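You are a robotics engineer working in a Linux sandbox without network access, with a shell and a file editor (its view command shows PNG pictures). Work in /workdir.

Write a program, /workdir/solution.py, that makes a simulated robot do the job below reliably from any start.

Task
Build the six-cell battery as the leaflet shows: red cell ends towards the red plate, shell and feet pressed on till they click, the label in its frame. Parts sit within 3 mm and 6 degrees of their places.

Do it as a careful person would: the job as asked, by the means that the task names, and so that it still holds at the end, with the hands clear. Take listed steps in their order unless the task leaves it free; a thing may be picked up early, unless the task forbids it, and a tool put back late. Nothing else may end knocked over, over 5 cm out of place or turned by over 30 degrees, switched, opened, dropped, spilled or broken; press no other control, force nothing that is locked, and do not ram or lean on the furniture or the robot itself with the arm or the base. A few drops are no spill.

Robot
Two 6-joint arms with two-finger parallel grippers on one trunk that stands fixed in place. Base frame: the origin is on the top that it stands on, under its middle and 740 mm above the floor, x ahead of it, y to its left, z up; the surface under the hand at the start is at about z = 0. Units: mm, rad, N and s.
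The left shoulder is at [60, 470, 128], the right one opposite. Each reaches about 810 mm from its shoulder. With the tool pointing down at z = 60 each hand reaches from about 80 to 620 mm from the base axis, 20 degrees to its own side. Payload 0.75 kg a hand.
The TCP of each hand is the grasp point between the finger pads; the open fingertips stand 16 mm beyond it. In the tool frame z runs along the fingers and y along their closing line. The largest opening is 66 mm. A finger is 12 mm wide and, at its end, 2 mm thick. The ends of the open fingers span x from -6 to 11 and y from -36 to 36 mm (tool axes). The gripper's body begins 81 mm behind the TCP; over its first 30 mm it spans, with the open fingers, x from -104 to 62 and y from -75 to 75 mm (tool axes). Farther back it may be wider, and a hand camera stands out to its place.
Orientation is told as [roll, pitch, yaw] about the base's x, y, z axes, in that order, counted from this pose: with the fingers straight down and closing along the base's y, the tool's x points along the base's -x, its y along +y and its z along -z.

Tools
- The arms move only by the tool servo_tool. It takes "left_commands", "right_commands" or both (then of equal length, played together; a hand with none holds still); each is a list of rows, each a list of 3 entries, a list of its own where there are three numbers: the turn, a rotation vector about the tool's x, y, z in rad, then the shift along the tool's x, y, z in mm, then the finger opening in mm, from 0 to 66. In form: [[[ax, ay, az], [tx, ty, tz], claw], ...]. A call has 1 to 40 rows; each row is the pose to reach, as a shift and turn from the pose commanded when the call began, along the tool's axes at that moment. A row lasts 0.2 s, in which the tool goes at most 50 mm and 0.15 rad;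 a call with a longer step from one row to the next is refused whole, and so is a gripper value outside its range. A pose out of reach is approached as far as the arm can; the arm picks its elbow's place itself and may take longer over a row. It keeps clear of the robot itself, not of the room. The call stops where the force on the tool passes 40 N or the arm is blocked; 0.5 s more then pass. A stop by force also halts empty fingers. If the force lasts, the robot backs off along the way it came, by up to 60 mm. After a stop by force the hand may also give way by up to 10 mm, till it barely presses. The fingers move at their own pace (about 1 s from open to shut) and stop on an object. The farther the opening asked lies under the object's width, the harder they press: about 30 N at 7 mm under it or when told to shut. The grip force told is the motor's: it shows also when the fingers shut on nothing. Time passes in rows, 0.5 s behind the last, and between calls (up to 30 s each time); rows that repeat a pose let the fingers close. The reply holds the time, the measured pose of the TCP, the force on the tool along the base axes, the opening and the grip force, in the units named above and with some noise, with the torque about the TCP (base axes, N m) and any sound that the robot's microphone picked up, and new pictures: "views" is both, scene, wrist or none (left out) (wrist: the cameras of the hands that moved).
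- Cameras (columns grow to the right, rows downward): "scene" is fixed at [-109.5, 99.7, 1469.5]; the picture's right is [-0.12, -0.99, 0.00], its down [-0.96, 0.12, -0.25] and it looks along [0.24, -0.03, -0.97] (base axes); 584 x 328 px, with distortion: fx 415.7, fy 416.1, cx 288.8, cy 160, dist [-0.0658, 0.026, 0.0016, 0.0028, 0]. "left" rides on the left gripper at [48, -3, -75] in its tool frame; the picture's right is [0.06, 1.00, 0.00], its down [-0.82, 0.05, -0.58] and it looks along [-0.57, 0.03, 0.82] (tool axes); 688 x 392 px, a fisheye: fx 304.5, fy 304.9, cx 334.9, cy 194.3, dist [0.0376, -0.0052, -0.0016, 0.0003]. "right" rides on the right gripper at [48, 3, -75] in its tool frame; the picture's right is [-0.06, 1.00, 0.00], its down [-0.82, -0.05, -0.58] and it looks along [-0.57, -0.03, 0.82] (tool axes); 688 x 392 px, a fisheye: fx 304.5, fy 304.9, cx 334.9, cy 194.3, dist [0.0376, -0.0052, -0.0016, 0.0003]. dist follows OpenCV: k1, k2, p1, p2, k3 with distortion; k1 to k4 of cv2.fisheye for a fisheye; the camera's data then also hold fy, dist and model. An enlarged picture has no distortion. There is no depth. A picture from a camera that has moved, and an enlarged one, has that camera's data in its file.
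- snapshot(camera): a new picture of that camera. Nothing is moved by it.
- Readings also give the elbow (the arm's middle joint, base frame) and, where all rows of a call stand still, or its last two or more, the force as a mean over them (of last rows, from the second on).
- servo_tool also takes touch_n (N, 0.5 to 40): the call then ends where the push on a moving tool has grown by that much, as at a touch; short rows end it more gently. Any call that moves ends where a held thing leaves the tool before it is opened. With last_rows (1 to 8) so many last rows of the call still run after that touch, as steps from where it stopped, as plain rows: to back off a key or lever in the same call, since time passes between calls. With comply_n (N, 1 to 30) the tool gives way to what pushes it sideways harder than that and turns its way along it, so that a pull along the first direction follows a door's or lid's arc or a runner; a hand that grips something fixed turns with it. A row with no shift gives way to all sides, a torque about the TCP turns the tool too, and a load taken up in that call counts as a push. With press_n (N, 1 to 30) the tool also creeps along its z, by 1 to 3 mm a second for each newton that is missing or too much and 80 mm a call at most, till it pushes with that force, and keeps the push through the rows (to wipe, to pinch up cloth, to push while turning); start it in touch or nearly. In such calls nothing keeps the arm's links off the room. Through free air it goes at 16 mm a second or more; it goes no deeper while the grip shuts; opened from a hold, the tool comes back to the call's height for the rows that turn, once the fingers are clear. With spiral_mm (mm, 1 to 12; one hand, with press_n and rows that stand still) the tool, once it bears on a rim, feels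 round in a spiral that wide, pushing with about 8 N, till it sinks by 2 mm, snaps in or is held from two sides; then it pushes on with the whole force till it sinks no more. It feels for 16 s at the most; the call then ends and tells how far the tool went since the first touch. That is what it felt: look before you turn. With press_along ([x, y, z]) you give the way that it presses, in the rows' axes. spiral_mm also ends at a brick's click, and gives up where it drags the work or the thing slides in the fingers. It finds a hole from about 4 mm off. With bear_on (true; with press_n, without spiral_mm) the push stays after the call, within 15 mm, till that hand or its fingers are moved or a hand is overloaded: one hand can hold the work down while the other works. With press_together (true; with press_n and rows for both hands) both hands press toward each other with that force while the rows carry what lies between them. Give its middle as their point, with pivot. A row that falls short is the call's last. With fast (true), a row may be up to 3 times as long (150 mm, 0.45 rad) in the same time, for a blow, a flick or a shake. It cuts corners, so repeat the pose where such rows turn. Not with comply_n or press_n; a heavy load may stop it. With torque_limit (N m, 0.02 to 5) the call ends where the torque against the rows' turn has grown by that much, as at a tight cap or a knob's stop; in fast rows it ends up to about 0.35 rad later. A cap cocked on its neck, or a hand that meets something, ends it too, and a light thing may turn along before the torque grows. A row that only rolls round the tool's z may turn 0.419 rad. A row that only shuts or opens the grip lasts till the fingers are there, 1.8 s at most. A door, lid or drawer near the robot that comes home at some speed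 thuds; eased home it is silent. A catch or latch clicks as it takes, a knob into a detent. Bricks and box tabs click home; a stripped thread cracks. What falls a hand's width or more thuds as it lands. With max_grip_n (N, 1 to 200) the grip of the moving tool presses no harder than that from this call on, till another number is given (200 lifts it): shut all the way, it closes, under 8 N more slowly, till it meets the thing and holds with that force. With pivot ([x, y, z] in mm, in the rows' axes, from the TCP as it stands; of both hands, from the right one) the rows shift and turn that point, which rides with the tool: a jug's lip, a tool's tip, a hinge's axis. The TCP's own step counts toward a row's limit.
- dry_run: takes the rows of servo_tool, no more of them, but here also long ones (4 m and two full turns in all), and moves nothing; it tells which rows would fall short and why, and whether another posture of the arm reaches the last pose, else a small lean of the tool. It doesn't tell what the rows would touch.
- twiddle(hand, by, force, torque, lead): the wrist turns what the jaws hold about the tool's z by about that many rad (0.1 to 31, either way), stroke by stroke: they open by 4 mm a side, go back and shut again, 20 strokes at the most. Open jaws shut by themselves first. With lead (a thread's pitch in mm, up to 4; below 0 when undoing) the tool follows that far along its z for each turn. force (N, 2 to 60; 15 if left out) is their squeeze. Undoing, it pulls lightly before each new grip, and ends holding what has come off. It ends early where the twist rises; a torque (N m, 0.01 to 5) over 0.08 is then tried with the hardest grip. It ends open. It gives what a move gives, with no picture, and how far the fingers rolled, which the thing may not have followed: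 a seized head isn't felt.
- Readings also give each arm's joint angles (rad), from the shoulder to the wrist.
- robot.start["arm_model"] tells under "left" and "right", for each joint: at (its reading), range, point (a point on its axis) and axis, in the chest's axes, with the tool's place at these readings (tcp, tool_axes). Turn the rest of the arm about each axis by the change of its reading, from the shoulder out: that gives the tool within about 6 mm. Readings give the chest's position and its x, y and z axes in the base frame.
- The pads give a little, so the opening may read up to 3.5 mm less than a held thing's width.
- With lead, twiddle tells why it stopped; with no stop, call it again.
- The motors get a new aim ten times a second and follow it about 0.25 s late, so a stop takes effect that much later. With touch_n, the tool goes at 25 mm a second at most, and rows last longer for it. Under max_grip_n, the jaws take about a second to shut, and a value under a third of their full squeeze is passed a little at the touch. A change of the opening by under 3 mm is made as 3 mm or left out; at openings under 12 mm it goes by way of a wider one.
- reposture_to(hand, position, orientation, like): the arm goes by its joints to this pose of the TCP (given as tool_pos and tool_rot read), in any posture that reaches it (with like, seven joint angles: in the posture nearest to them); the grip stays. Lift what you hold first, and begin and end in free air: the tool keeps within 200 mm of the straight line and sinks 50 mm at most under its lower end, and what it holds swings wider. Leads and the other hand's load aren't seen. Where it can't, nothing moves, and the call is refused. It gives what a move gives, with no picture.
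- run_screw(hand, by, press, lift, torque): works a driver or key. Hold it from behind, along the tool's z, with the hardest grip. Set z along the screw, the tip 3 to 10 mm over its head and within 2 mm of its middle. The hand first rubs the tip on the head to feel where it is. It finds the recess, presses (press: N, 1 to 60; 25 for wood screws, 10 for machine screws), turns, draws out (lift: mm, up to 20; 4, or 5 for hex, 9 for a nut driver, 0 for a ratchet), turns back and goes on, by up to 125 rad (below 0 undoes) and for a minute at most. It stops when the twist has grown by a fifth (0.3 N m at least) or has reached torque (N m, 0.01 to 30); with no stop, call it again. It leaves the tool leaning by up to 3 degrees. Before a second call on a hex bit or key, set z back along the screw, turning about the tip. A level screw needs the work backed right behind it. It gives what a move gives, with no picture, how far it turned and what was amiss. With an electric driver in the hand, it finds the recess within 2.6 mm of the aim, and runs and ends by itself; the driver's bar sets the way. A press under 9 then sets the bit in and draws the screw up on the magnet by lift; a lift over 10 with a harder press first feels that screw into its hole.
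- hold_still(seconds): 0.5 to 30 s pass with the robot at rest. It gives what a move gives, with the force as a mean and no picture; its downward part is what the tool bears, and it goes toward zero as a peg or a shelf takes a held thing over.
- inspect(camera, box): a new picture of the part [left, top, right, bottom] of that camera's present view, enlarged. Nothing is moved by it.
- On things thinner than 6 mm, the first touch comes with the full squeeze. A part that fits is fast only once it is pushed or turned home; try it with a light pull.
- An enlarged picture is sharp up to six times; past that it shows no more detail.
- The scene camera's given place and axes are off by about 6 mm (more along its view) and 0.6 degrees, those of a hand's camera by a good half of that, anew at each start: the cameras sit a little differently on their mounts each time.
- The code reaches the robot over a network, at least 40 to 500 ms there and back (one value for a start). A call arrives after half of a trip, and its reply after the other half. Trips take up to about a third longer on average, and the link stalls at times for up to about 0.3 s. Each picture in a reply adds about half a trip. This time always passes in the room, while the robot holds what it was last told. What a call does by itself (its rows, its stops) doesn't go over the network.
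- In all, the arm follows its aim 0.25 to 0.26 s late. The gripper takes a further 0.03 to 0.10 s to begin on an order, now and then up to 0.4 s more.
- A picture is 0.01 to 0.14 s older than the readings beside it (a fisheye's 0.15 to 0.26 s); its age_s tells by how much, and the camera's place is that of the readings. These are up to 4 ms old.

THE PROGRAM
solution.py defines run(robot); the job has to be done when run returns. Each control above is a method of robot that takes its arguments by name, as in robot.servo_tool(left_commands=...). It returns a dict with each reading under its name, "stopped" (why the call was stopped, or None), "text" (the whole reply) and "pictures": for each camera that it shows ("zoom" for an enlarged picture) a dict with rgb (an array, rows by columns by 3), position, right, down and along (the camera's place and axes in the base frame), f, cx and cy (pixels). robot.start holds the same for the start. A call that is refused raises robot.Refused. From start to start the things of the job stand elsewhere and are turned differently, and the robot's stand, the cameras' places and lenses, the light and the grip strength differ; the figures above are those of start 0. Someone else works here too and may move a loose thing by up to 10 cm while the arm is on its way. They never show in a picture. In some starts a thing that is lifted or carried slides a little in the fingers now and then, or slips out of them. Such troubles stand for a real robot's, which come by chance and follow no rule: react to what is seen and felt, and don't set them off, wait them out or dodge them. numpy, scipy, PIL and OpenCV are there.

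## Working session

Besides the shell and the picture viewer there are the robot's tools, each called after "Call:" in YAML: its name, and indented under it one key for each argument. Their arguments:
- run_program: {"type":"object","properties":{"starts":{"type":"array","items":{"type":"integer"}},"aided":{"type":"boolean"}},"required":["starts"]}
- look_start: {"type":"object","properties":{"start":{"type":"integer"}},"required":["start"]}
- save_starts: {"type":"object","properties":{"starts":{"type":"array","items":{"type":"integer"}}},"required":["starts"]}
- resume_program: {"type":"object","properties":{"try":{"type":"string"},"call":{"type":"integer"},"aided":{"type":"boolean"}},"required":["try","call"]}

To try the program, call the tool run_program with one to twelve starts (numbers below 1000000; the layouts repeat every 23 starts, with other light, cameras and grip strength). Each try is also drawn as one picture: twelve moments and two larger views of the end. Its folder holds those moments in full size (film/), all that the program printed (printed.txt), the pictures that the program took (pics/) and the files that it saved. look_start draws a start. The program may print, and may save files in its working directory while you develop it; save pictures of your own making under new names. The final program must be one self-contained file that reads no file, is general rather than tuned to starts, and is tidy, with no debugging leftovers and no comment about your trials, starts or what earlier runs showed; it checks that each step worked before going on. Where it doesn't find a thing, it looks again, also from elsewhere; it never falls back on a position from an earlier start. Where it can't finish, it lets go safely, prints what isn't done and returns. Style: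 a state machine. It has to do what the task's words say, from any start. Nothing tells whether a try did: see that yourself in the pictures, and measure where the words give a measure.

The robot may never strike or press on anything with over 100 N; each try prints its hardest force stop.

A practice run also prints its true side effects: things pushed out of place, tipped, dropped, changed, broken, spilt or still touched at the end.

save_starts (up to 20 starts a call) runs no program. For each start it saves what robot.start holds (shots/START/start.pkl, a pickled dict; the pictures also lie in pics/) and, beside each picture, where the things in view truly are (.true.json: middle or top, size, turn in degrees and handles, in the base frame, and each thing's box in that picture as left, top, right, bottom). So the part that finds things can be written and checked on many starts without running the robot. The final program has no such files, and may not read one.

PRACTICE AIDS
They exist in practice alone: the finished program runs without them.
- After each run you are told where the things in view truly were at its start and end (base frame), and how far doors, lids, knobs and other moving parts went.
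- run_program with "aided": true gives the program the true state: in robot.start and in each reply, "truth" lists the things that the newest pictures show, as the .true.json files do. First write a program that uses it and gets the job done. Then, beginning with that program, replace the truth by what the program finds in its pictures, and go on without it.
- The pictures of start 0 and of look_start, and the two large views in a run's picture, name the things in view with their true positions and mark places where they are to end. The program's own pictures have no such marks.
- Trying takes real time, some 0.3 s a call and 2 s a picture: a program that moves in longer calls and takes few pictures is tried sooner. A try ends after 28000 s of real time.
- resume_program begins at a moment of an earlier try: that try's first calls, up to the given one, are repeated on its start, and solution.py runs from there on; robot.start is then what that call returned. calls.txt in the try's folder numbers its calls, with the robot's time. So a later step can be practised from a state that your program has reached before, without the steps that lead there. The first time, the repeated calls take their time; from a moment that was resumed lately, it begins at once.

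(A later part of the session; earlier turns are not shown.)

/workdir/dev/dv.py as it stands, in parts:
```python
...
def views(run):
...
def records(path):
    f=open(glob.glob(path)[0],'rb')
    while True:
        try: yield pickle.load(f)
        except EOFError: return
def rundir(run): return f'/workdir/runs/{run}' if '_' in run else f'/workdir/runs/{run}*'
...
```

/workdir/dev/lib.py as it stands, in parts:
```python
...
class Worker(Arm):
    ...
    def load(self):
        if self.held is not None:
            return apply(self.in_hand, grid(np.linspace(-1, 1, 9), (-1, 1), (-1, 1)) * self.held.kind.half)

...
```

View /workdir/runs/024_start10/film.png

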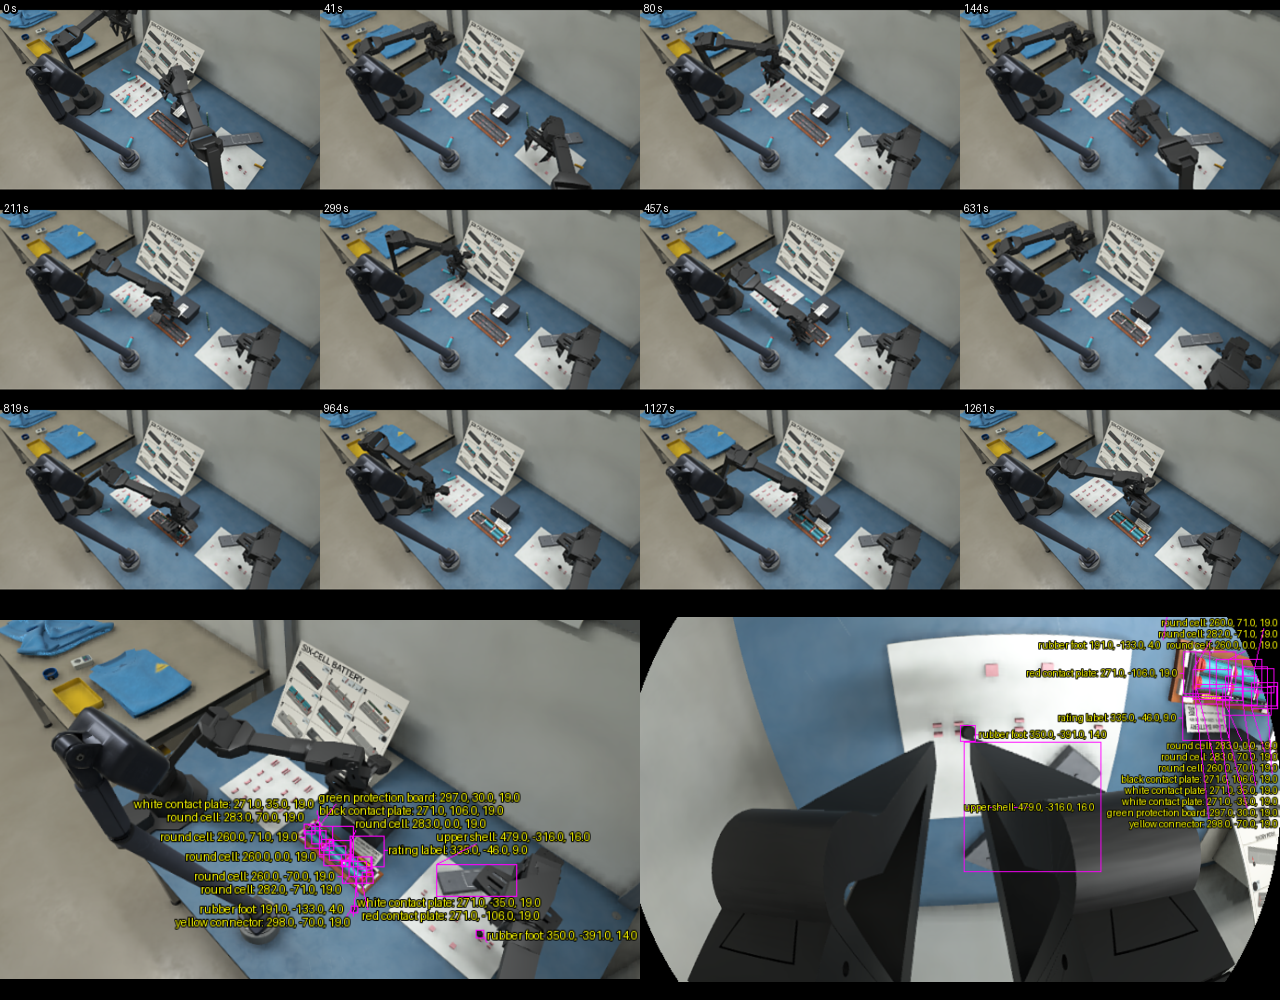

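```bash
cd /workdir && sed -n 1,175p runs/024_start10/log.txt | grep -v "grip\|settle" | cut -c1-170; cat dev/dv.py dev/sv.py
```

```text
#0 t0 cpu0 find_jig 
    jig [270.8 1.3 0. ] -89.21 views [9, 8] fingers [2, 2] med 0.13 rms 0.21
#52 t84 cpu4 survey 
    parts label 1.09 (360 2), black plate 0.98 (369 267), red plate 0.95 (369 318), board 0.70 (448 -122) T, connector 0.97 (418 -451), cell 1.09 (59 74), cell 1.00 (92 3
#73 t117 cpu24 refine 
    jig [272.2 1.3 0. ] -89.18 views [15, 14] fingers [2, 2] med 0.17 rms 0.43
#99 t209 cpu28 fetch black plate [-105. -4.]
    plan left 0.1 at [370. 267.6 11.1] hold [0. 0. 2.5] lean 0.00 roll 0.00 
    fit locate v[45] 1.22 (0.72 1.00) moved [1.4 1.2 2.2 0.5 1.2 0.5] vs truth [-5.7 3.8 -1.6] tilt 0
    plan left 0.1 at [371.3 268.8 13.4] hold [0. 0. 2.5] lean 0.00 roll 0.00 
    fit fetch v[45, 46] 1.14 (0.64 1.00) moved [-0.3 -0.5 1.6 -0.2 0.7 0.4] each ['1.16', '1.13'] vs truth [-6. 3.3 -0. ] tilt 0
#112 t240 cpu30 insert black plate [-105. -4.]
    fit measure_load v[47] 1.08 (0.65 0.88) moved [0.4 0.3 -0.2 0. 0.7 0.1]
    descend [-0. 0.2 -1.3] F [0.5 -0.4 0.7] #120
#122 t255 cpu30 check black plate [-105. -4.]
    fit check v[48, 49] 0.88 (0.60 0.56) moved [-0.4 0.7 -0.2 1.6 0.6 0.2] each ['0.81', '0.95'] vs truth [-3.8 1.9 -0.2] tilt 0
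#126 t261 cpu31 press black plate [-105. -4.]
    descend [0.2 -0.7 -0.9] F [-0.7 0.8 0.7] #132
#133 t274 cpu31 search white plate [-35. -4.]
    parts label 1.09 (360 2), red plate 0.95 (369 318), board 0.70 (448 -122) T, connector 0.97 (418 -451), cell 1.09 (59 74), cell 1.00 (92 325), cell 1.16 (226 301), ce
#138 t288 cpu33 fetch white plate [-35. -4.]
    plan left 0.1 at [370.6 369. 12. ] hold [0. 0. 2.5] lean 0.00 roll 0.00 
    fit locate v[52] 1.09 (0.62 0.95) moved [-0.6 -0.1 1.6 -1.5 0.7 -0. ] vs truth [-7.1 3.8 -1.4] tilt 0
    plan left 0.1 at [369.9 368.8 13.6] hold [0. 0. 2.5] lean 0.00 roll 0.00 
    fit fetch v[52, 53] 1.06 (0.59 0.94) moved [-0.3 -0.5 1.6 -0.1 1.4 0.6] each ['1.03', '1.10'] vs truth [-7.3 3.3 0.2] tilt 0
#150 t310 cpu35 insert white plate [-35. -4.]
    fit measure_load v[54] 1.10 (0.68 0.85) moved [0.1 0.3 -0.7 -0. -1.3 -0. ]
    descend [0.2 -0.3 -0.6] F [-0.8 1.2 0. ] #159
#161 t327 cpu35 check white plate [-35. -4.]
    fit check v[55, 56] 1.04 (0.58 0.92) moved [-0.7 -0.2 0.1 -0.3 1.7 0.2] each ['1.02', '1.06'] vs truth [-3. 1. 0.1] tilt 0
#165 t333 cpu36 press white plate [-35. -4.]
    descend [0.2 0.2 -0.2] F [0.4 0.8 -0.8] #171
#172 t351 cpu36 fetch white plate [35. -4.]
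    plan left 0.3 at [372.7 217.2 11.8] hold [0. 0. 2.5] lean 0.00 roll 0.00 
    fit locate v[57] 1.01 (0.63 0.78) moved [-0.7 1.6 1.7 2.3 0.6 -0.5] vs truth [-5.1 3.9 -1.5] tilt 0
    plan left 0.3 at [371.9 218.9 13.5] hold [0. 0. 2.5] lean 0.00 roll 0.00 
    fit fetch v[57, 58] 1.01 (0.59 0.86) moved [-0.1 -0.3 1.2 0.5 0.3 0.2] each ['0.98', '1.05'] vs truth [-5.2 3.6 -0.3] tilt 0
#183 t374 cpu38 insert white plate [35. -4.]
    fit measure_load v[59] 1.14 (0.69 0.92) moved [1.1 0.3 -0.8 -0. -1.5 -0. ]
    descend [0.2 -0.7 -0.7] F [-2.1 6. -1.8] #193
#195 t393 cpu39 check white plate [35. -4.]
    fit check v[60, 61] 1.08 (0.62 0.92) moved [-0.9 -0.5 -0.7 1.5 1.1 0.3] each ['1.04', '1.13'] vs truth [-2.2 1.7 -0.7] tilt 0
#199 t399 cpu39 press white plate [35. -4.]
    descend [-1.1 0.3 0. ] F [-0.7 3.8 -0.8] #207
#208 t415 cpu40 fetch red plate [105. -4.]
    plan left 9.1 at [369.4 318.7 10.7] hold [0. 0. 2.5] lean 0.00 roll 0.00 relay
    fit locate v[62] 1.21 (0.72 1.00) moved [1.3 0.3 2.9 -0.1 0.8 0.5] vs truth [-6.4 4. -1.4] tilt 0
    plan left 9.1 at [370.6 319. 13.6] hold [0. 0. 2.5] lean 0.00 roll 0.00 relay
    fit fetch v[62, 63] 1.13 (0.64 1.00) moved [-0.4 -0.5 1.7 0.3 1. 0.5] each ['1.14', '1.13'] vs truth [-6.8 3.4 0.3] tilt 0
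#223 t444 cpu42 relay red plate [105. -4.]
    fit measure_load v[64] 1.13 (0.69 0.91) moved [0.6 0.3 -0.8 -0. -0.6 0.1]
    descend [-0.8 -0.6 -0.8] F [-1.6 3.8 0. ] #232
#234 t463 cpu43 fetch red plate [105. -4.]
    plan right 0.3 at [169.1 -30.7 7.4] hold [0. 0. 2.5] lean 0.00 roll 0.00 
    fit locate v[65] 1.22 (0.72 1.00) moved [0.2 1.3 -0.2 1.7 -0.9 -0.3] vs truth [-1.7 1.6 -1.8] tilt 0
    plan right 0.3 at [169.3 -29.4 7.2] hold [0. 0. 2.5] lean 0.00 roll 0.00 
    fit fetch v[65, 66] 1.10 (0.62 1.00) moved [-0.6 -0.6 2.2 -0.4 0.5 0.5] each ['1.11', '1.12'] vs truth [-2.3 0.9 0.3] tilt 0
#248 t491 cpu44 insert red plate [105. -4.]
    fit measure_load v[67] 1.11 (0.66 0.91) moved [0.1 0.1 -0.7 0. 1.4 -0.1]
    descend [0.3 0.3 0.7] F [0.6 1.9 0. ] #259
#261 t510 cpu45 check red plate [105. -4.]
    fit check v[68, 69] 1.01 (0.57 0.88) moved [-0.4 -0.2 0.4 -2.2 1.8 0.4] each ['1.08', '0.94'] vs truth [-1.8 1.1 0.4] tilt 0
#265 t516 cpu46 press red plate [105. -4.]
    descend [0.3 0.5 -0.8] F [2.6 4.4 0.8] #271
#272 t529 cpu46 fetch board [-30. 22.2]
    plan right 0.5 at [448.4 -122.1 5.5] hold [-14. -2. -0.] lean 1.57 roll 0.00 
    fit locate v[70] 0.92 (0.50 0.89) moved [-1.3 0.9 -5. 0.3 0.4 -0.1] vs truth [-1.4 4.6 -2. ] tilt 0
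    plan right 0.0 at [450.6 -122.4 7. ] hold [-14. 0. 2.5] lean 0.00 roll 0.00 
    fit fetch v[70, 71] 0.76 (0.32 0.88) moved [0. 0.1 -0.5 -0.1 -0.4 -0.1] each ['0.93', '0.59'] vs truth [-1.4 4.7 -2.6] tilt 0
#286 t554 cpu48 insert board [-30. 22.2]
    fit measure_load v[72] 0.89 (0.44 0.91) moved [0.2 -0. 0.5 -0.1 0.1 0.1]
    descend [0.2 -0.1 -0.3] F [-0.4 -0.7 -1. ] #299
#301 t579 cpu49 check board [-30. 22.2]
    fit check v[73, 74] 0.88 (0.41 0.94) moved [-0.1 -0.6 -1.3 -2.3 0.6 -0.1] each ['0.81', '0.96'] vs truth [-2.4 2.5 -1.3] tilt 0
#305 t587 cpu50 press board [-30. 22.2]
    descend [-0.5 -0.4 -1.2] F [-0.9 -0.8 0. ] #313
#314 t608 cpu51 fetch connector [70. 22.2]
    plan right 0.2 at [418.3 -451.9 12.2] hold [0. 0. 2.5] lean 0.00 roll 0.00 
    fit locate v[75] 1.09 (0.74 0.71) moved [0.1 -0.5 2. 0.7 2. -1.4] vs truth [3.7 3.2 -0.8] tilt 0
    plan right 0.3 at [418.7 -451.8 14.2] hold [0. 0. 2.5] lean 0.00 roll 0.00 
    fit fetch v[75, 76] 1.01 (0.60 0.84) moved [0.6 0.6 2. 0.3 -1.7 0.3] each ['0.95', '1.10'] vs truth [3. 3.6 1.2] tilt 0
#327 t639 cpu53 insert connector [70. 22.2]
    fit measure_load v[77] 1.04 (0.67 0.76) moved [-0.2 0.1 -1.1 -0. -0. 0.1]
    descend [0.6 0.7 1.1] F [-0.4 -2.3 7.3] #344
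#346 t677 cpu53 check connector [70. 22.2]
    fit check v[78, 79] 1.13 (0.69 0.93) moved [1.5 -0.9 2.9 -0.8 -1.2 -0.3] each ['1.16', '1.14'] vs truth [-0.7 2.1 -0.1] tilt 2
#350 t684 cpu54 press connector [70. 22.2]
    descend [0.8 1.3 2. ] F [-0.9 0. 10. ] #361
    push 8 [0. 0.4 2. ] F [1.4 3.5 11. ] #362
    push 12 [-0.5 -0.8 1.4] F [1.5 2.5 13.2] #363
    push 16 [-0.6 -0.9 1.3] F [4.4 7.4 18.7] #364
    push 20 [-0.7 -0.7 -0.3] F [6. 11.6 21.2] #365
#366 t714 cpu55 fetch cell [70. 7.]
    plan right 3.2 at [59.7 74.5 7.8] hold [14. 0. -3.] lean 0.00 roll 0.00 
    fit locate v[80] 1.20 (0.71 1.00) moved [2.8 0.4 0.2 0. 3.4 -0.3] vs truth [-3. -0.9 -1. ] tilt 0
    plan right 2.7 at [62. 76.1 8. ] hold [7. 0. -3.] lean 0.00 roll 0.00 
    fit fetch v[80, 81] 1.14 (0.65 1.00) moved [0.1 -0.2 -1.1 -0. -3.7 0.1] each ['1.18', '1.12'] vs truth [-2.8 -1.1 -2.1] tilt 0
#380 t743 cpu57 insert cell [70. 7.]
    fit measure_load v[82] 1.18 (0.71 0.95) moved [-0.6 -0. 1.5 -0. -0.1 0.1]
    descend [-1.1 -0.8 -0.8] F [2.7 4. -1.5] #387
    descend [-0.4 -0.8 0.5] F [0.6 2. 0.1] #391
#393 t769 cpu58 check cell [70. 7.]
    fit check v[83, 84] 1.23 (0.73 1.00) moved [-0.3 -0.2 1.2 0. -1.3 0.2] each ['1.24', '1.23'] vs truth [-2. 2.7 1.2] tilt 12
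#397 t775 cpu59 press cell [70. 7.]
    descend [0.1 0.2 -0.8] F [0.2 1.1 -0.8] #402
#403 t787 cpu60 fetch cell [70. -15.]
    plan left 1.7 at [399.9 118.1 11.2] hold [0. 0. -2.4] lean 0.15 roll 0.00 
    fit locate v[85] 1.20 (0.71 1.00) moved [2. 1.1 -3.1 -0. -1.2 0.4] vs truth [-2.8 3.3 -0.9] tilt 0
    plan left 1.7 at [401.2 116.3 8.1] hold [0. 0. -2.4] lean 0.15 roll 0.00 
    fit fetch v[85, 86] 1.13 (0.63 1.00) moved [-0.1 -0.3 1.3 0. 1.2 0.2] each ['1.17', '1.10'] vs truth [-3.1 3.3 0.3] tilt 0
import sys,glob,pickle; sys.path.insert(0,'/workdir/dev')
from lib import *
np.set_printoptions(precision=2,suppress=True,linewidth=200)
def views(run):
    f=open(glob.glob(f'/workdir/runs/{run}/views.pkl' if '_' in run else f'/workdir/runs/{run}*/views.pkl')[0],'rb'); out=[]
    while True:
        try: d=pickle.load(f)
        except EOFError: break
        v=View.__new__(View); v.cast=np.zeros(2); v.maps={}; v.__dict__.update(d); v.height=max(v.read[2,3],100); v.rgb=cv2.imdecode(d['rgb'],1); out.append(v)
    for side in ('left','right'):
        C=[]
        for v in out:
            if v.side==side and v.tag=='cal':
                P=apply(v.jig,grid((-80,-70,-60,-10,0,10,60,70,80),LANES,(10,))); m=v.sees(P)
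                if m.sum()>3: C.append(np.median(lookup(v.smooth(),v.project(P[m])),0))
        if C:
            l=np.log(np.median(C,0)+8)
            for v in out:
                if v.side==side: v.cast=l[[0,2]]-l[1]
    return out
def show(ims,cols=2,scale=1.0,tags=None,out='/workdir/pics/m.png',gamma=1.0):
    ims=[cv2.resize(np.ascontiguousarray(i),None,fx=scale,fy=scale,interpolation=cv2.INTER_CUBIC if scale>1 else cv2.INTER_AREA) for i in ims]
    ims=[np.dstack([i]*3) if i.ndim==2 else i for i in ims]
    if gamma!=1: ims=[(255*(i/255.)**gamma).astype(np.uint8) for i in ims]
    h=max(i.shape[0] for i in ims); w=max(i.shape[1] for i in ims); rows=(len(ims)+cols-1)//cols
    W=np.zeros((h*rows,w*cols,3),np.uint8)
    for k,i in enumerate(ims):
        i=i.copy()
        if tags: cv2.putText(i,str(tags[k]),(3,14),0,0.5,(255,255,0),1,cv2.LINE_AA)
        W[(k//cols)*h:(k//cols)*h+i.shape[0],(k%cols)*w:(k%cols)*w+i.shape[1]]=i
    cv2.imwrite(out,W[...,::-1])
def ortho(v,frame,xr,yr,res=0.1,grid=5,gamma=1.0):
    """picture of the plane z=0 of frame; x to the right, y up"""
    xs=np.arange(xr[0],xr[1],res); ys=np.arange(yr[1],yr[0],-res)
    X,Y=np.meshgrid(xs,ys); u=v.project(apply(frame,np.dstack([X,Y,0*X]))).astype(np.float32)
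    im=cv2.remap(v.rgb,u[...,0],u[...,1],cv2.INTER_CUBIC)
    im=(255*(im/255.)**gamma).astype(np.uint8)
    if grid:
        o=im.copy()
        for x in np.arange(np.ceil(xr[0]/grid)*grid,xr[1],grid):
            c=int(round((x-xr[0])/res)); cv2.line(o,(c,0),(c,im.shape[0]),(0,255,0),1)
        for y in np.arange(np.ceil(yr[0]/grid)*grid,yr[1],grid):
            c=int(round((yr[1]-y)/res)); cv2.line(o,(0,c),(im.shape[1],c),(0,255,0),1)
        im=cv2.addWeighted(im,.8,o,.2,0)
        g=grid*(2 if grid/res<40 else 1)
        for x in np.arange(np.ceil(xr[0]/g)*g,xr[1],g): cv2.putText(im,'%g'%x,(int((x-xr[0])/res)-8,im.shape[0]-4),0,0.4,(255,255,0),1,cv2.LINE_AA)
        for y in np.arange(np.ceil(yr[0]/g)*g,yr[1],g): cv2.putText(im,'%g'%y,(1,int((yr[1]-y)/res)+4),0,0.4,(255,255,0),1,cv2.LINE_AA)
    return im
def plane(origin,x,y):
    x=np.array(x,float); y=np.array(y,float)
    return pose(origin,np.array([x,y,np.cross(x,y)]).T)
def refit(v):
    """turn a zoom so that the marks fall in place"""
    P=apply(v.jig,MARKS); u=v.project(P); im=v.rgb.astype(np.float32); obs=[]
    for k,(p,q) in enumerate(zip(P,u)):
        r=int(5.5*v.focal[0]/np.linalg.norm(p-v.pose[:3,3]))
        x,y=int(q[0]),int(q[1])
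        if min(x,y)<r or max(x,y)>687-r: continue
        w=im[y-r:y+r,x-r:x+r]; s=w[...,0]-w[...,1] if k<6 else w.mean(2)
        s=s-np.median(s); m=s>0.5*np.percentile(s,99.5)
        n,l,st,c=cv2.connectedComponentsWithStats(m.astype(np.uint8))
        j=1+np.argmin(np.linalg.norm(c[1:]-r,axis=1)+1000*(st[1:,4]<30))
        obs.append((p,c[j]+[x-r,y-r]))
    P=np.array([o[0] for o in obs]); U=np.array([o[1] for o in obs]); T=v.pose
    x=least_squares(lambda x:((v.project(P,T@nudge(x*[.5,.5,.5,.002,.002,.002]))-U).ravel()/0.5,x),np.zeros(6))
    v.pose=T@nudge(x*[.5,.5,.5,.002,.002,.002]); return len(obs),x,(v.project(P)-U).std()
def overlay(v,shape,frame,crop=None,zoom=1,gamma=1.0):
    im=(255*(v.rgb/255.)**gamma).astype(np.uint8); e,sp,_=outline(shape,v,frame); u=v.project(apply(frame,e[:,:3])) if len(e) else np.zeros((0,2)); o=np.zeros(2)
    if crop:
        c=v.project(frame[:3,3]); M=np.array([[zoom,0,crop*zoom-c[0]*zoom],[0,zoom,crop*zoom-c[1]*zoom]]); im=cv2.warpAffine(im,M,(2*crop*zoom,)*2,flags=cv2.INTER_CUBIC); f=lambda u:u*zoom+M[:,2]
    else: f=lambda u:u; im=im.copy()
    for p in f(u): cv2.circle(im,(int(p[0]*8),int(p[1]*8)),10,(0,255,0),-1,cv2.LINE_AA,3)
    for n,P,w in sp:
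        for p in f(v.project(apply(frame,P))): cv2.circle(im,(int(p[0]),int(p[1])),1,(255,0,255) if w>0 else (255,255,0),-1)
    return im
class Fake:
    def __init__(s,n): s.start=pickle.load(open(f'/workdir/shots/{n}/start.pkl','rb'))
KINDS_BY_NAME={k.name:k for k in (CELL,BLACK_PLATE,WHITE_PLATE,RED_PLATE,BOARD,CONNECTOR,FOOT,SHELL,LABEL)}
def records(path):
    f=open(glob.glob(path)[0],'rb')
    while True:
        try: yield pickle.load(f)
        except EOFError: return
def rundir(run): return f'/workdir/runs/{run}' if '_' in run else f'/workdir/runs/{run}*'
def load(run,ids=None):
    out={}
    for d in records(rundir(run)+'/views.pkl'):
        if ids is None or d['id'] in ids:
            v=View.__new__(View); v.maps={}; v.__dict__.update(d); v.rgb=cv2.imdecode(d['rgb'],1); out[d['id']]=v
    return out
def fits(run): return list(records(rundir(run)+'/fits.pkl'))
def six(T): return np.r_[T[:3, 3], np.degrees(rotation_vector(T[:3, :3]))]
def job_at(run,call,name=None):
    import zlib,io,lib
    c=[c for c in records(rundir(run)+'/ckpt.pkl') if c[0]==call and name in (None,c[1])][0]
    class U(pickle.Unpickler):
        def persistent_load(s,i): return None if i=='robot' else getattr(lib,i[6:]) if i.startswith('class') else KINDS_BY_NAME[i[5:]]
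    return U(io.BytesIO(zlib.decompress(c[3]))).load()
# sv.py RUN "[view ids]" scale cols [raw]: views with the last fit made on them
from dv import *
I=list(eval(sys.argv[2])); sc=float(sys.argv[3]) if len(sys.argv)>3 else .45; cols=int(sys.argv[4]) if len(sys.argv)>4 else 4
V=load(sys.argv[1],I); F=fits(sys.argv[1]) if len(sys.argv)<6 else []; ims=[]
for i in I:
    f=[f for f in F if i in f['ids']]; v=V[i]
    ims.append(overlay(v.in_hand() if f[-1]['hand'] else v,KINDS_BY_NAME[f[-1]['kind']].shape,f[-1]['pose'],gamma=.8) if f else v.rgb)
show(ims,cols,sc,['%d %s'%(i,V[i].tag) for i in I])
```

```bash
cd /workdir/dev && cat > t50.py <<'E'
from dv import *
# label position over time, from the truth attached to views
for d in records(rundir(sys.argv[1])+'/views.pkl'):
    L=[t for t in d['truth'] if 'label' in t['name'] and 'feeder' not in t['name']]
    s=(tuple(L[0]['centre']),L[0].get('tilt'),L[0].get('turn')) if L else None
    if s and s!=globals().get('last'): print(d['id'],d['tag'],d['t'],s); last=s
E
python3 t50.py 024_start10; python3 sv.py 024_start10 "[68,69,70,71,72,73,74,77]" 0.46 4 raw
```

```text
2 find_jig 7.1 ((363.0, 0.0, 75.0), 0, None)
73 check 580.6 ((359.0, -4.0, 105.0), 62, None)
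74 check 586.9 ((335.0, -46.0, 9.0), 26, None)
```

View /workdir/pics/m.png

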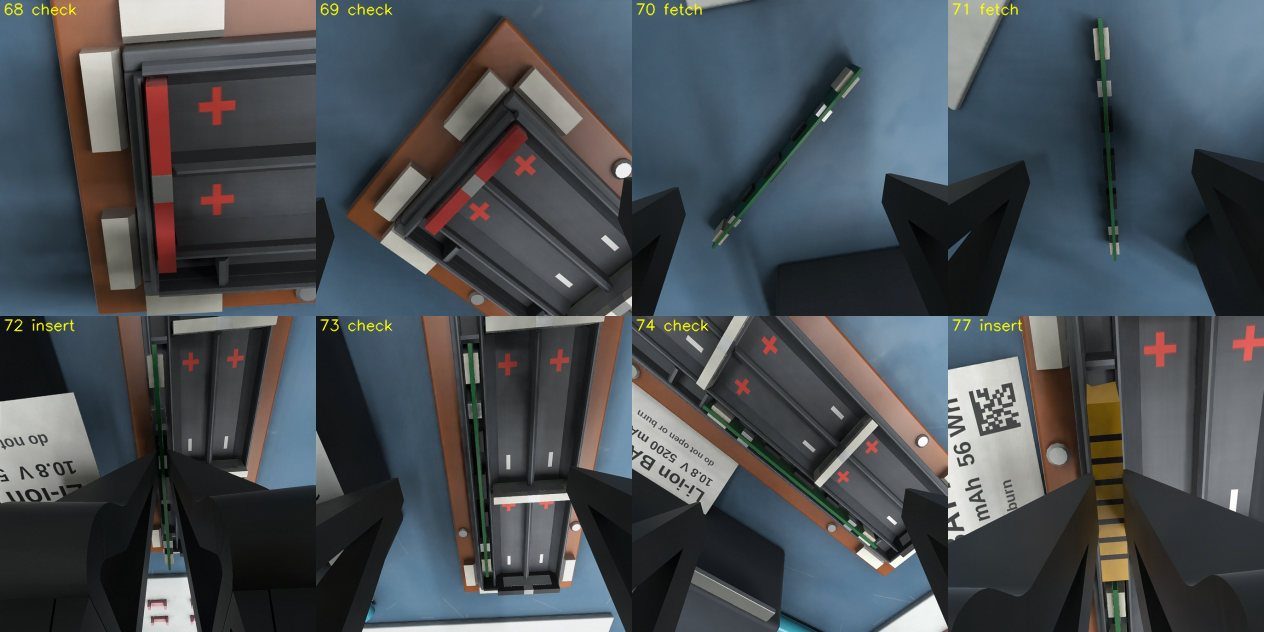

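```bash
cd /workdir && sed -n 212,226p runs/024_start10/log.txt | cut -c1-200; echo ...; sed -n 268,283p runs/024_start10/log.txt | cut -c1-200; echo; sed -n 28,82p runs/024_start6/log.txt | cut -c1-160; echo; sed -n 355,378p runs/024_start0/log.txt | cut -c1-160
```

```text
#476 t933 cpu66 fetch cell [0. -15.]
    plan left 2.9 at [92.8 325.5 8.2] hold [7. 0. -2.4] lean 0.15 roll 0.00 
    fit locate v[95] 1.21 (0.72 1.00) moved [3. -0.5 0.6 -0. -0.5 0.7] vs truth [-5.8 -1.4 -0.3] tilt 0
    plan left 2.9 at [95.2 323.6 8.7] hold [7. 0. -2.4] lean 0.15 roll 0.00 
    fit fetch v[95, 96] 1.12 (0.62 1.00) moved [-0.2 0.1 0.6 -0. 2.3 0. ] each ['1.19', '1.05'] vs truth [-5.9 -1.2 0.4] tilt 0
    grip l 27.0 -> 26.7
    settle l [-0.3 1.1 -0.2 0.3 0.2 0.1] #483
    settle l [0.7 0.2 -0.1 -0.1 -0.1 -0.2] #488
    grip l 0 -> 16.8
      #490 servo_tool: stopped in row 7 (left hand): the held thing left the tool; the commanded pose is now the measured one
  !! Trouble('stopped in row 7 (left hand): the held thing left the tool; the commanded pose is now the measured one') <- fetch rise move follow play
#490 t963 cpu69 recover cell [0. -15.]
    grip l 8.0 -> 7.9
#493 t967 cpu69 search cell [0. -15.]
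    parts label 1.09 (360 2), cell 1.07 (359 404), cell 1.14 (373 485), upper shell 1.23 (479 -310), foot 1.20 (189 -133), foot 1.17 (352 -387), cell 1.21 (100 319) | leaflet True
...
    descend [0.1 -0.6 0.5] F [0.9 -0.6 0.9] #579
#580 t1138 cpu77 fetch cell [-70. -15.]
    plan left 0.0 at [359.5 404.6 10.5] hold [0. 0. -3.] lean 0.00 roll 0.00 
    fit locate v[109] 1.27 (0.78 0.99) moved [1.4 -1.1 2.7 0. -0.2 -0.3] vs truth [-8.3 3.5 -0.3] tilt 10
    plan left 0.0 at [359.7 407.5 14.7] hold [0. 0. -3.] lean 0.00 roll 0.00 
    fit fetch v[109, 110] 1.20 (0.71 1.00) moved [-0.1 -0.3 0.9 0. 0.9 0.3] each ['1.25', '1.16'] vs truth [-8.5 3.2 0.6] tilt 10
    grip l 27.0 -> 27.1
    settle l [-0.2 0. 0.1 0. -0.1 0.1] #587
    settle l [-0. 0.1 -0.6 0. 0.1 0. ] #590
    grip l 0 -> 16.8
      #592 servo_tool: stopped in row 6 (left hand): the held thing left the tool; the commanded pose is now the measured one
  !! Trouble('stopped in row 6 (left hand): the held thing left the tool; the commanded pose is now the measured one') <- fetch rise move follow play
#592 t1164 cpu79 recover cell [-70. -15.]
    grip l 8.0 -> 7.9
#595 t1168 cpu79 search cell [-70. -15.]
    parts label 1.09 (360 2), upper shell 1.23 (479 -310), foot 1.20 (189 -133), foot 1.17 (352 -387), cell 1.18 (358 402) | leaflet True

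    descend [0.3 0.1 -0.6] F [0.4 -0.9 0.1] #133
#134 t262 cpu27 search white plate [-35. -4.]
    parts label 1.25 (378 -127), red plate 0.78 (387 251), red plate 0.71 (388 260) T, board 0.99 (473 -471) T, connector 0.86 (149 -255), cell 0.97 (136 -6), c
#139 t275 cpu28 fetch white plate [-35. -4.]
    plan left 3.5 at [384.6 301.9 12. ] hold [0. 0. 3.1] lean 0.15 roll 0.00 
    fit locate v[51] 1.06 (0.61 0.92) moved [0. -0.1 1. -1.3 0.9 0.1] vs truth [3.5 0.7 -2. ] tilt 0
    plan left 3.5 at [384.5 301.7 13. ] hold [0. 0. 3.1] lean 0.15 roll 0.00 
    fit fetch v[51, 52] 0.97 (0.57 0.82) moved [-0.4 -0.5 1.7 0.3 0.1 0.3] each ['1.03', '0.93'] vs truth [3.2 0.1 -0.3] tilt 0
    grip l 14 -> 14.2
    settle l [-0.1 -0.5 -0.1 0. -0. 0.2] #146
    settle l [-0. 0.6 0.3 0.1 -0. 0.1] #148
    grip l 0 -> 2.9
#150 t293 cpu30 insert white plate [-35. -4.]
    fit measure_load v[53] 1.09 (0.66 0.87) moved [-0.5 0. 0.4 -0. 3.6 0. ]
    settle l [-0.1 -0.3 -0.5 -0.1 -0.1 -0.1] #158
    descend [1.5 -0.7 2.6] F [-2.4 7.1 8.3] #166
    fit measure_load v[54] 0.91 (0.55 0.77) moved [2.5 0.1 -0.1 -0. -3.1 0.3]
    settle l [-0.5 0.4 -0.8 -0. -0. -0.2] #175
    descend [-0.2 -0.9 2.2] F [-4.5 12.3 2.9] #185
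    fit measure_load v[55] 0.95 (0.57 0.77) moved [0.1 -0. 0.2 0. -0.1 0.1]
    settle l [-0.3 0.3 -0.3 0. 0.1 -0.1] #195
    descend [0.2 0. 2.3] F [-3.5 10.2 8.9] #202
    fit measure_load v[56] 0.91 (0.55 0.73) moved [0.1 0. 0. 0. 0.5 0.1]
    settle l [-0. -0.5 1.1 -0. -0.1 0.1] #207
    descend [-0.2 -1.7 2.3] F [-0.6 1.2 8.5] #215
    fit measure_load v[57] 0.86 (0.55 0.63) moved [0. 0. 0. 0. 0. 0.]
    settle l [0.1 0.5 -1.5 0.3 -0. -0.2] #225
    descend [0. -0.8 2.5] F [-0.1 0.4 11.3] #232
    fit measure_load v[58] 0.94 (0.57 0.74) moved [-0. -0. 0.1 -0. -0.4 -0. ]
    settle l [-0. -0.1 0. 0. 0. -0.3] #240
    descend [-0.2 -0.8 2.2] F [-3.2 7.9 10.2] #247
  !! Trouble('the white plate does not go into its seat') <- insert slot_in
#248 t444 cpu32 recover white plate [-35. -4.]
    grip l 0 -> 2.9
#250 t447 cpu32 relay white plate [-35. -4.]
    fit measure_load v[59] 1.07 (0.62 1.00) moved [-0.4 -0. 0. -0.1 -11.1 -0.3]
    settle l [0.6 -0.9 0.5 0.1 -0.1 -0.1] #254
    descend [1.8 -2. 1.2] F [-3.2 4.3 6.8] #261
    grip l 16.9 -> 16.8
#263 t481 cpu33 fetch white plate [-35. -4.]
    plan right 1.6 at [366.9 -2.2 9.5] hold [0. 0. 2.5] lean 0.00 roll 0.00 
    fit locate v[60] 1.08 (0.69 0.81) moved [1.8 -0.5 -3. -0.9 0. -0.6] vs truth [2.4 -0.5 -2.5] tilt 0
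    plan right 1.6 at [367.4 -0.5 6.5] hold [0. 0. 2.5] lean 0.00 roll 0.00 
    fit fetch v[60, 61] 0.99 (0.56 0.90) moved [0.3 0.5 2.2 -0.3 -0.7 0.2] each ['1.04', '0.98'] vs truth [1.9 -0.1 -0.3] tilt 0
    grip r 14 -> 14.4
    settle r [0.7 -0.9 1.7 0.4 -0.1 -0. ] #271
    settle r [0.1 -1. -1.1 -0.3 0.2 -0. ] #276
    grip r 0 -> 2.9
#278 t511 cpu35 insert white plate [-35. -4.]
    fit measure_load v[62] 1.11 (0.68 0.87) moved [1.7 0. -0.6 0. -1.7 -0. ]
    settle r [0.1 -0.1 0.3 -0.1 -0.1 0.1] #284
    descend [0.4 0.2 -0.4] F [0.9 0.4 0.7] #288
    grip r 13 -> 12.7
#290 t533 cpu35 check white plate [-35. -4.]
    fit check v[63, 64] 1.01 (0.55 0.93) moved [-1.3 0.5 0.2 0.3 1.8 -0.3] each ['1.07', '0.96'] vs truth [1.1 0.8 0.2] tilt 0

    descend [1.5 1.1 0.9] F [1.5 1.2 9.9] #814
#815 t1559 cpu85 fetch foot [90. 0.5]
    plan right 0.0 at [312. -454.7 6.5] hold [0. 0. -2.] lean 0.00 roll 0.00 
    fit locate v[151] 1.06 (0.56 1.00) moved [-0.3 -0.2 3. 0.4 3.4 0.1] vs truth [-4.6 -5.8 -0.5] tilt 0
    plan right 0.0 at [312.4 -454.8 9.5] hold [0. 0. -2.] lean 0.00 roll 0.00 
    fit fetch v[151, 152] 0.91 (0.43 0.98) moved [-0.1 0.1 1.3 0.2 0. 0. ] each ['0.79', '1.04'] vs truth [-4.5 -6. 0.8] tilt 0
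    grip r 25.0 -> 24.9
    settle r [-0.2 0.6 -1.2 -0. -0.2 -0.2] #822
    settle r [-1.2 1.3 3. 0. -0. 0.4] #827
  !! Trouble('the fingers do not get round the foot') <- fetch take
#827 t1580 cpu86 recover foot [90. 0.5]
    grip r 32.9 -> 31.6
#829 t1583 cpu87 fetch foot [90. 0.5]
    plan right 0.2 at [312.5 -455. 10.8] hold [0. 0. -2.] lean 0.00 roll 0.00 
    fit locate v[153] 1.19 (0.69 1.00) moved [1.1 -0.7 -0.9 -0.2 0.1 0. ] vs truth [-5. -4.8 -0.1] tilt 0
    plan right 0.2 at [312. -453.8 9.9] hold [0. 0. -2.] lean 0.00 roll 0.00 
    fit fetch v[153, 154] 0.96 (0.48 1.00) moved [-0.7 0.7 2.2 0.2 1.5 -0. ] each ['1.01', '0.94'] vs truth [-4.8 -5.7 2. ] tilt 0
    grip r 25.0 -> 25.5
    settle r [0.4 0. -0.6 0. -0.1 -0.1] #837
    settle r [0.8 0.5 2. 0.3 -0.4 0.1] #842
    grip r 0 -> 12.6
#844 t1611 cpu88 insert foot [90. 0.5]
    fit measure_load v[155] 0.98 (0.49 0.98) moved [-0.1 0.1 -0.4 -0. 0.6 0. ]
    settle r [0.2 0.2 -0.2 0.1 -0.1 0.1] #850
```

```bash
cd /workdir && sed -n 168,212p runs/024_start6/log.txt | cut -c1-170; sed -n 296,303p runs/024_start6/log.txt | cut -c1-170; cat dev/t24.py; python3 - <<'E'
import pickle,numpy as np
L=pickle.load(open('dev/layouts.pkl','rb'))
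print(type(L), list(L)[:3] if isinstance(L,dict) else len(L))
E
```

```text
    settle r [0.4 -0.4 0.2 0.1 -0. 0. ] #480
    descend [0. -0.4 -0.1] F [-2.8 -3.2 -0.9] #485
#486 t884 cpu49 fetch board [-30. 22.2]
    plan right 0.4 at [473.5 -471.8 3.9] hold [-14. -2. -0.] lean 1.57 roll 0.00 
    fit locate v[86] 1.03 (0.55 1.00) moved [0.1 -3.3 2.4 -2.1 0.9 1.6] vs truth [1.8 -0.5 -2.3] tilt 90
    plan right 3.2 at [475.8 -472.5 0.7] hold [-14. -2. -0.] lean 1.57 roll 0.00 
    fit fetch v[86, 87] 1.02 (0.54 0.96) moved [0. 0.9 -0.5 0.6 -0.1 0.6] each ['1.00', '1.05'] vs truth [1.3 -0.4 -1.4] tilt 90
    grip r 27.0 -> 27.0
    settle r [0.3 -0.9 0.7 0.1 0.1 -0.1] #494
    settle r [0.1 -0.3 -0.4 0.1 -0.1 -0. ] #496
    grip r 0 -> 16.4
#498 t911 cpu50 hand_over board [-30. 22.2]
    fit measure_load v[88] 1.10 (0.65 0.92) moved [0. -0.5 -0.2 0. -0.1 0.1]
    grip l 40 -> 39.8
    fit hand_over v[89, 90] 0.82 (0.40 0.88) moved [0.2 1.1 1.5 -1.3 -0.4 0.3] each ['0.62', '1.05'] vs truth [1.8 0.1 -0.5] tilt 47
    grip l 15.0 -> 14.8
    settle l [-0.5 0.1 0.3 0.1 -0.1 0. ] #507
    settle l [-0.1 -0.6 -0.1 -0.2 0.1 0. ] #511
    grip l 0 -> 4.5
    grip r 30.4 -> 30.3
#515 t944 cpu52 relay board [-30. 22.2]
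    fit measure_load v[91] 0.86 (0.41 0.91) moved [-1.5 -0.1 -0.6 0. 0.1 -0. ]
    settle l [-0.2 0.1 -0.2 -0. -0. -0.4] #518
    descend [-0.3 0. -0.7] F [4.7 -6.9 0.9] #523
    grip l 18.4 -> 18.5
#525 t963 cpu53 fetch board [-30. 22.2]
    plan right 1.6 at [364.8 30. 7.5] hold [-14. 0. 3.1] lean 0.15 roll 0.00 
    fit locate v[92] 1.01 (0.51 0.99) moved [-0.7 0.5 -0.8 0.8 0.2 0.2] vs truth [2.3 0.8 -2.3] tilt 0
    plan right 1.6 at [365.3 30.8 6.7] hold [-14. 0. 3.1] lean 0.15 roll 0.00 
    fit fetch v[92, 93] 0.84 (0.37 0.95) moved [0.5 -0.7 1.4 0.8 -1. -0.4] each ['0.96', '0.74'] vs truth [1.5 0.3 -1. ] tilt 0
    grip r 15.0 -> 15.3
    settle r [-0.8 0.1 2. 0. 0. 0.1] #534
    settle r [-0.3 0. 0.8 -0.1 0.1 0.1] #537
    grip r 0 -> 4.4
#539 t992 cpu55 insert board [-30. 22.2]
    fit measure_load v[94] 0.80 (0.36 0.91) moved [0.2 -0. -1.3 -0. -0.6 -0.2]
    settle r [0. -0.3 -0.3 0.2 -0.1 0.1] #543
    descend [-0.6 0.2 -0. ] F [-0.6 -2.7 -0.3] #547
    grip r 13 -> 13.4
#549 t1006 cpu56 check board [-30. 22.2]
    fit check v[95, 96] 0.78 (0.38 0.84) moved [-0.3 0.5 -0.7 -2.8 1. 0.1] each ['0.86', '0.72'] vs truth [2.2 -0.1 -0.7] tilt 0
#553 t1012 cpu57 press board [-30. 22.2]
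    grip r 0 -> 0.0
    settle r [-0.7 -0.6 -1.1 -0.1 0.2 -0.1] #557
    descend [-0. -1.1 -1.3] F [0.5 0. -1.5] #561
#717 t1332 cpu69 fetch cell [0. -15.]
    plan right 4.8 at [-11.6 119.8 11.7] hold [0. 0. -3.] lean 0.00 roll 0.40 
  !! Trouble('the right arm has no clear way') <- fetch side_view travel
#718 t1335 cpu71 recover cell [0. -15.]
#720 t1339 cpu71 fetch cell [0. -15.]
    plan right 4.8 at [-11.6 119.8 11.7] hold [0. 0. -3.] lean 0.00 roll 0.40 
  !! Trouble('the right arm has no clear way') <- fetch side_view travel
#721 t1340 cpu73 recover cell [0. -15.]
# offline planning on the true layouts
from dv import *
import time
ALL=pickle.load(open('layouts.pkl','rb'))
W={'cell':CELL,'black':BLACK_PLATE,'white':WHITE_PLATE,'red':RED_PLATE,'protection':BOARD,'connector':CONNECTOR,'foot':FOOT,'upper':SHELL,'label':LABEL}
def jig_y(n):
    P=np.array([t['centre'] for t in ALL[n] if 'plate' in t['name']]); return min((-100,-50,0,50,100),key=lambda y:abs(P[:,1].mean()-290-y))
def world(n):
    F=Fake(n); F.Refused=KeyError; J=Job(F); B=J.bench; y0=jig_y(n); B.jig=flat_pose(275,y0,0,-np.pi/2); B.bare[:]=(np.abs(B.CELLS[...,1]-y0)<650)&(B.CELLS[...,0]<700); B.find_edges()
    lf=flat_pose(480,357+y0,0,0); B.fixtures['leaflet']=Box(lf @ LEAFLET_SHEET @ pose((5, 0, 0)), (5, 210, 149), 8); B.fixtures['stand']=Box(lf @ pose((100, 0, 0)), (95, 210, 16), 3)
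    for t in ALL[n]:
        k=[W[w] for w in W if w in t['name'].split()]
        if not k: continue
        k=k[0]; P=flat_pose(*t['centre'],np.radians(t['yaw']+(90 if k in PLATES or k is LABEL else 0)))
        if k is BOARD and t['tilt']>45 and t['tilt']<135: P=P@pose(axes=rotation((np.pi/2,0,0)))
        if k is SHELL: P[2,3]-=2.5
        B.parts.append(Part(k,P,1.2))
        if k is LABEL: B.note_dispenser(P)
    B.bare[np.abs(B.CELLS[...,:2]-(305,y0+290)).max(-1)<125]=0; B.bare[np.abs(B.CELLS[...,:2]-(305,y0-300)).max(-1)<130]=0
    return J
if __name__=='__main__':
  for n in map(int,sys.argv[1:]):
    J=world(n); B=J.bench; out=[]; t=time.time()
    J.reviewed=True
    while J.choose()==J.fetch:
        p=J.part; s=''
        for k in range(4):
            PL=Planner(B,J.arms,p,J.seat); plan=PL.best(p.pose,J.arms)
            if plan.arm is None: s+='UNREACHABLE'; break
            lean=np.arccos(min(1,abs(plan.hold[2,2]))); roll=np.arccos(min(1,plan.turn[2,2])); room=B.clearance(p.pose@plan.turn@plan.hold,thickness(p.kind,plan.hold)+8,B.boxes([p]))
            s+=plan.arm.side[0]+('(%.0f l%.1f r%.1f room%.0f)'%(plan.cost,lean,roll,room) if (plan.cost%9>4.5 or room<0 or plan.cost>14) else '')
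            if p.toppled: s+='H'; break
            if plan.goal is not None:
                room=B.clearance(plan.goal@pose(p.kind.release*UP)@plan.hold,thickness(p.kind,plan.hold)+5,PL.round_seat); s+='[seat room %.0f]'%room if room<-1.5 else ''
                break
            f=PL.resting_place(plan.arm,plan.hold)
            if f is None: s+='NOSPOT'; break
            p.pose=f
        out.append(p.kind.name[:3]+':'+s); p.seat,J.seat.part,p.pose=J.seat,p,B.goal(J.seat)
    print(n,jig_y(n),' '.join(out),'%.0fs'%(time.time()-t))
<class 'dict'> [0, 1, 2]
```

```bash
cd /workdir/dev && python3 sv.py 024_start6 "[52,53,54,55,58,59]" 0.62 3 && cp ../pics/m.png ../pics/a.png && python3 sv.py 024_start0 "[151,152,153,154]" 0.46 4
```

```text
(no output)
```

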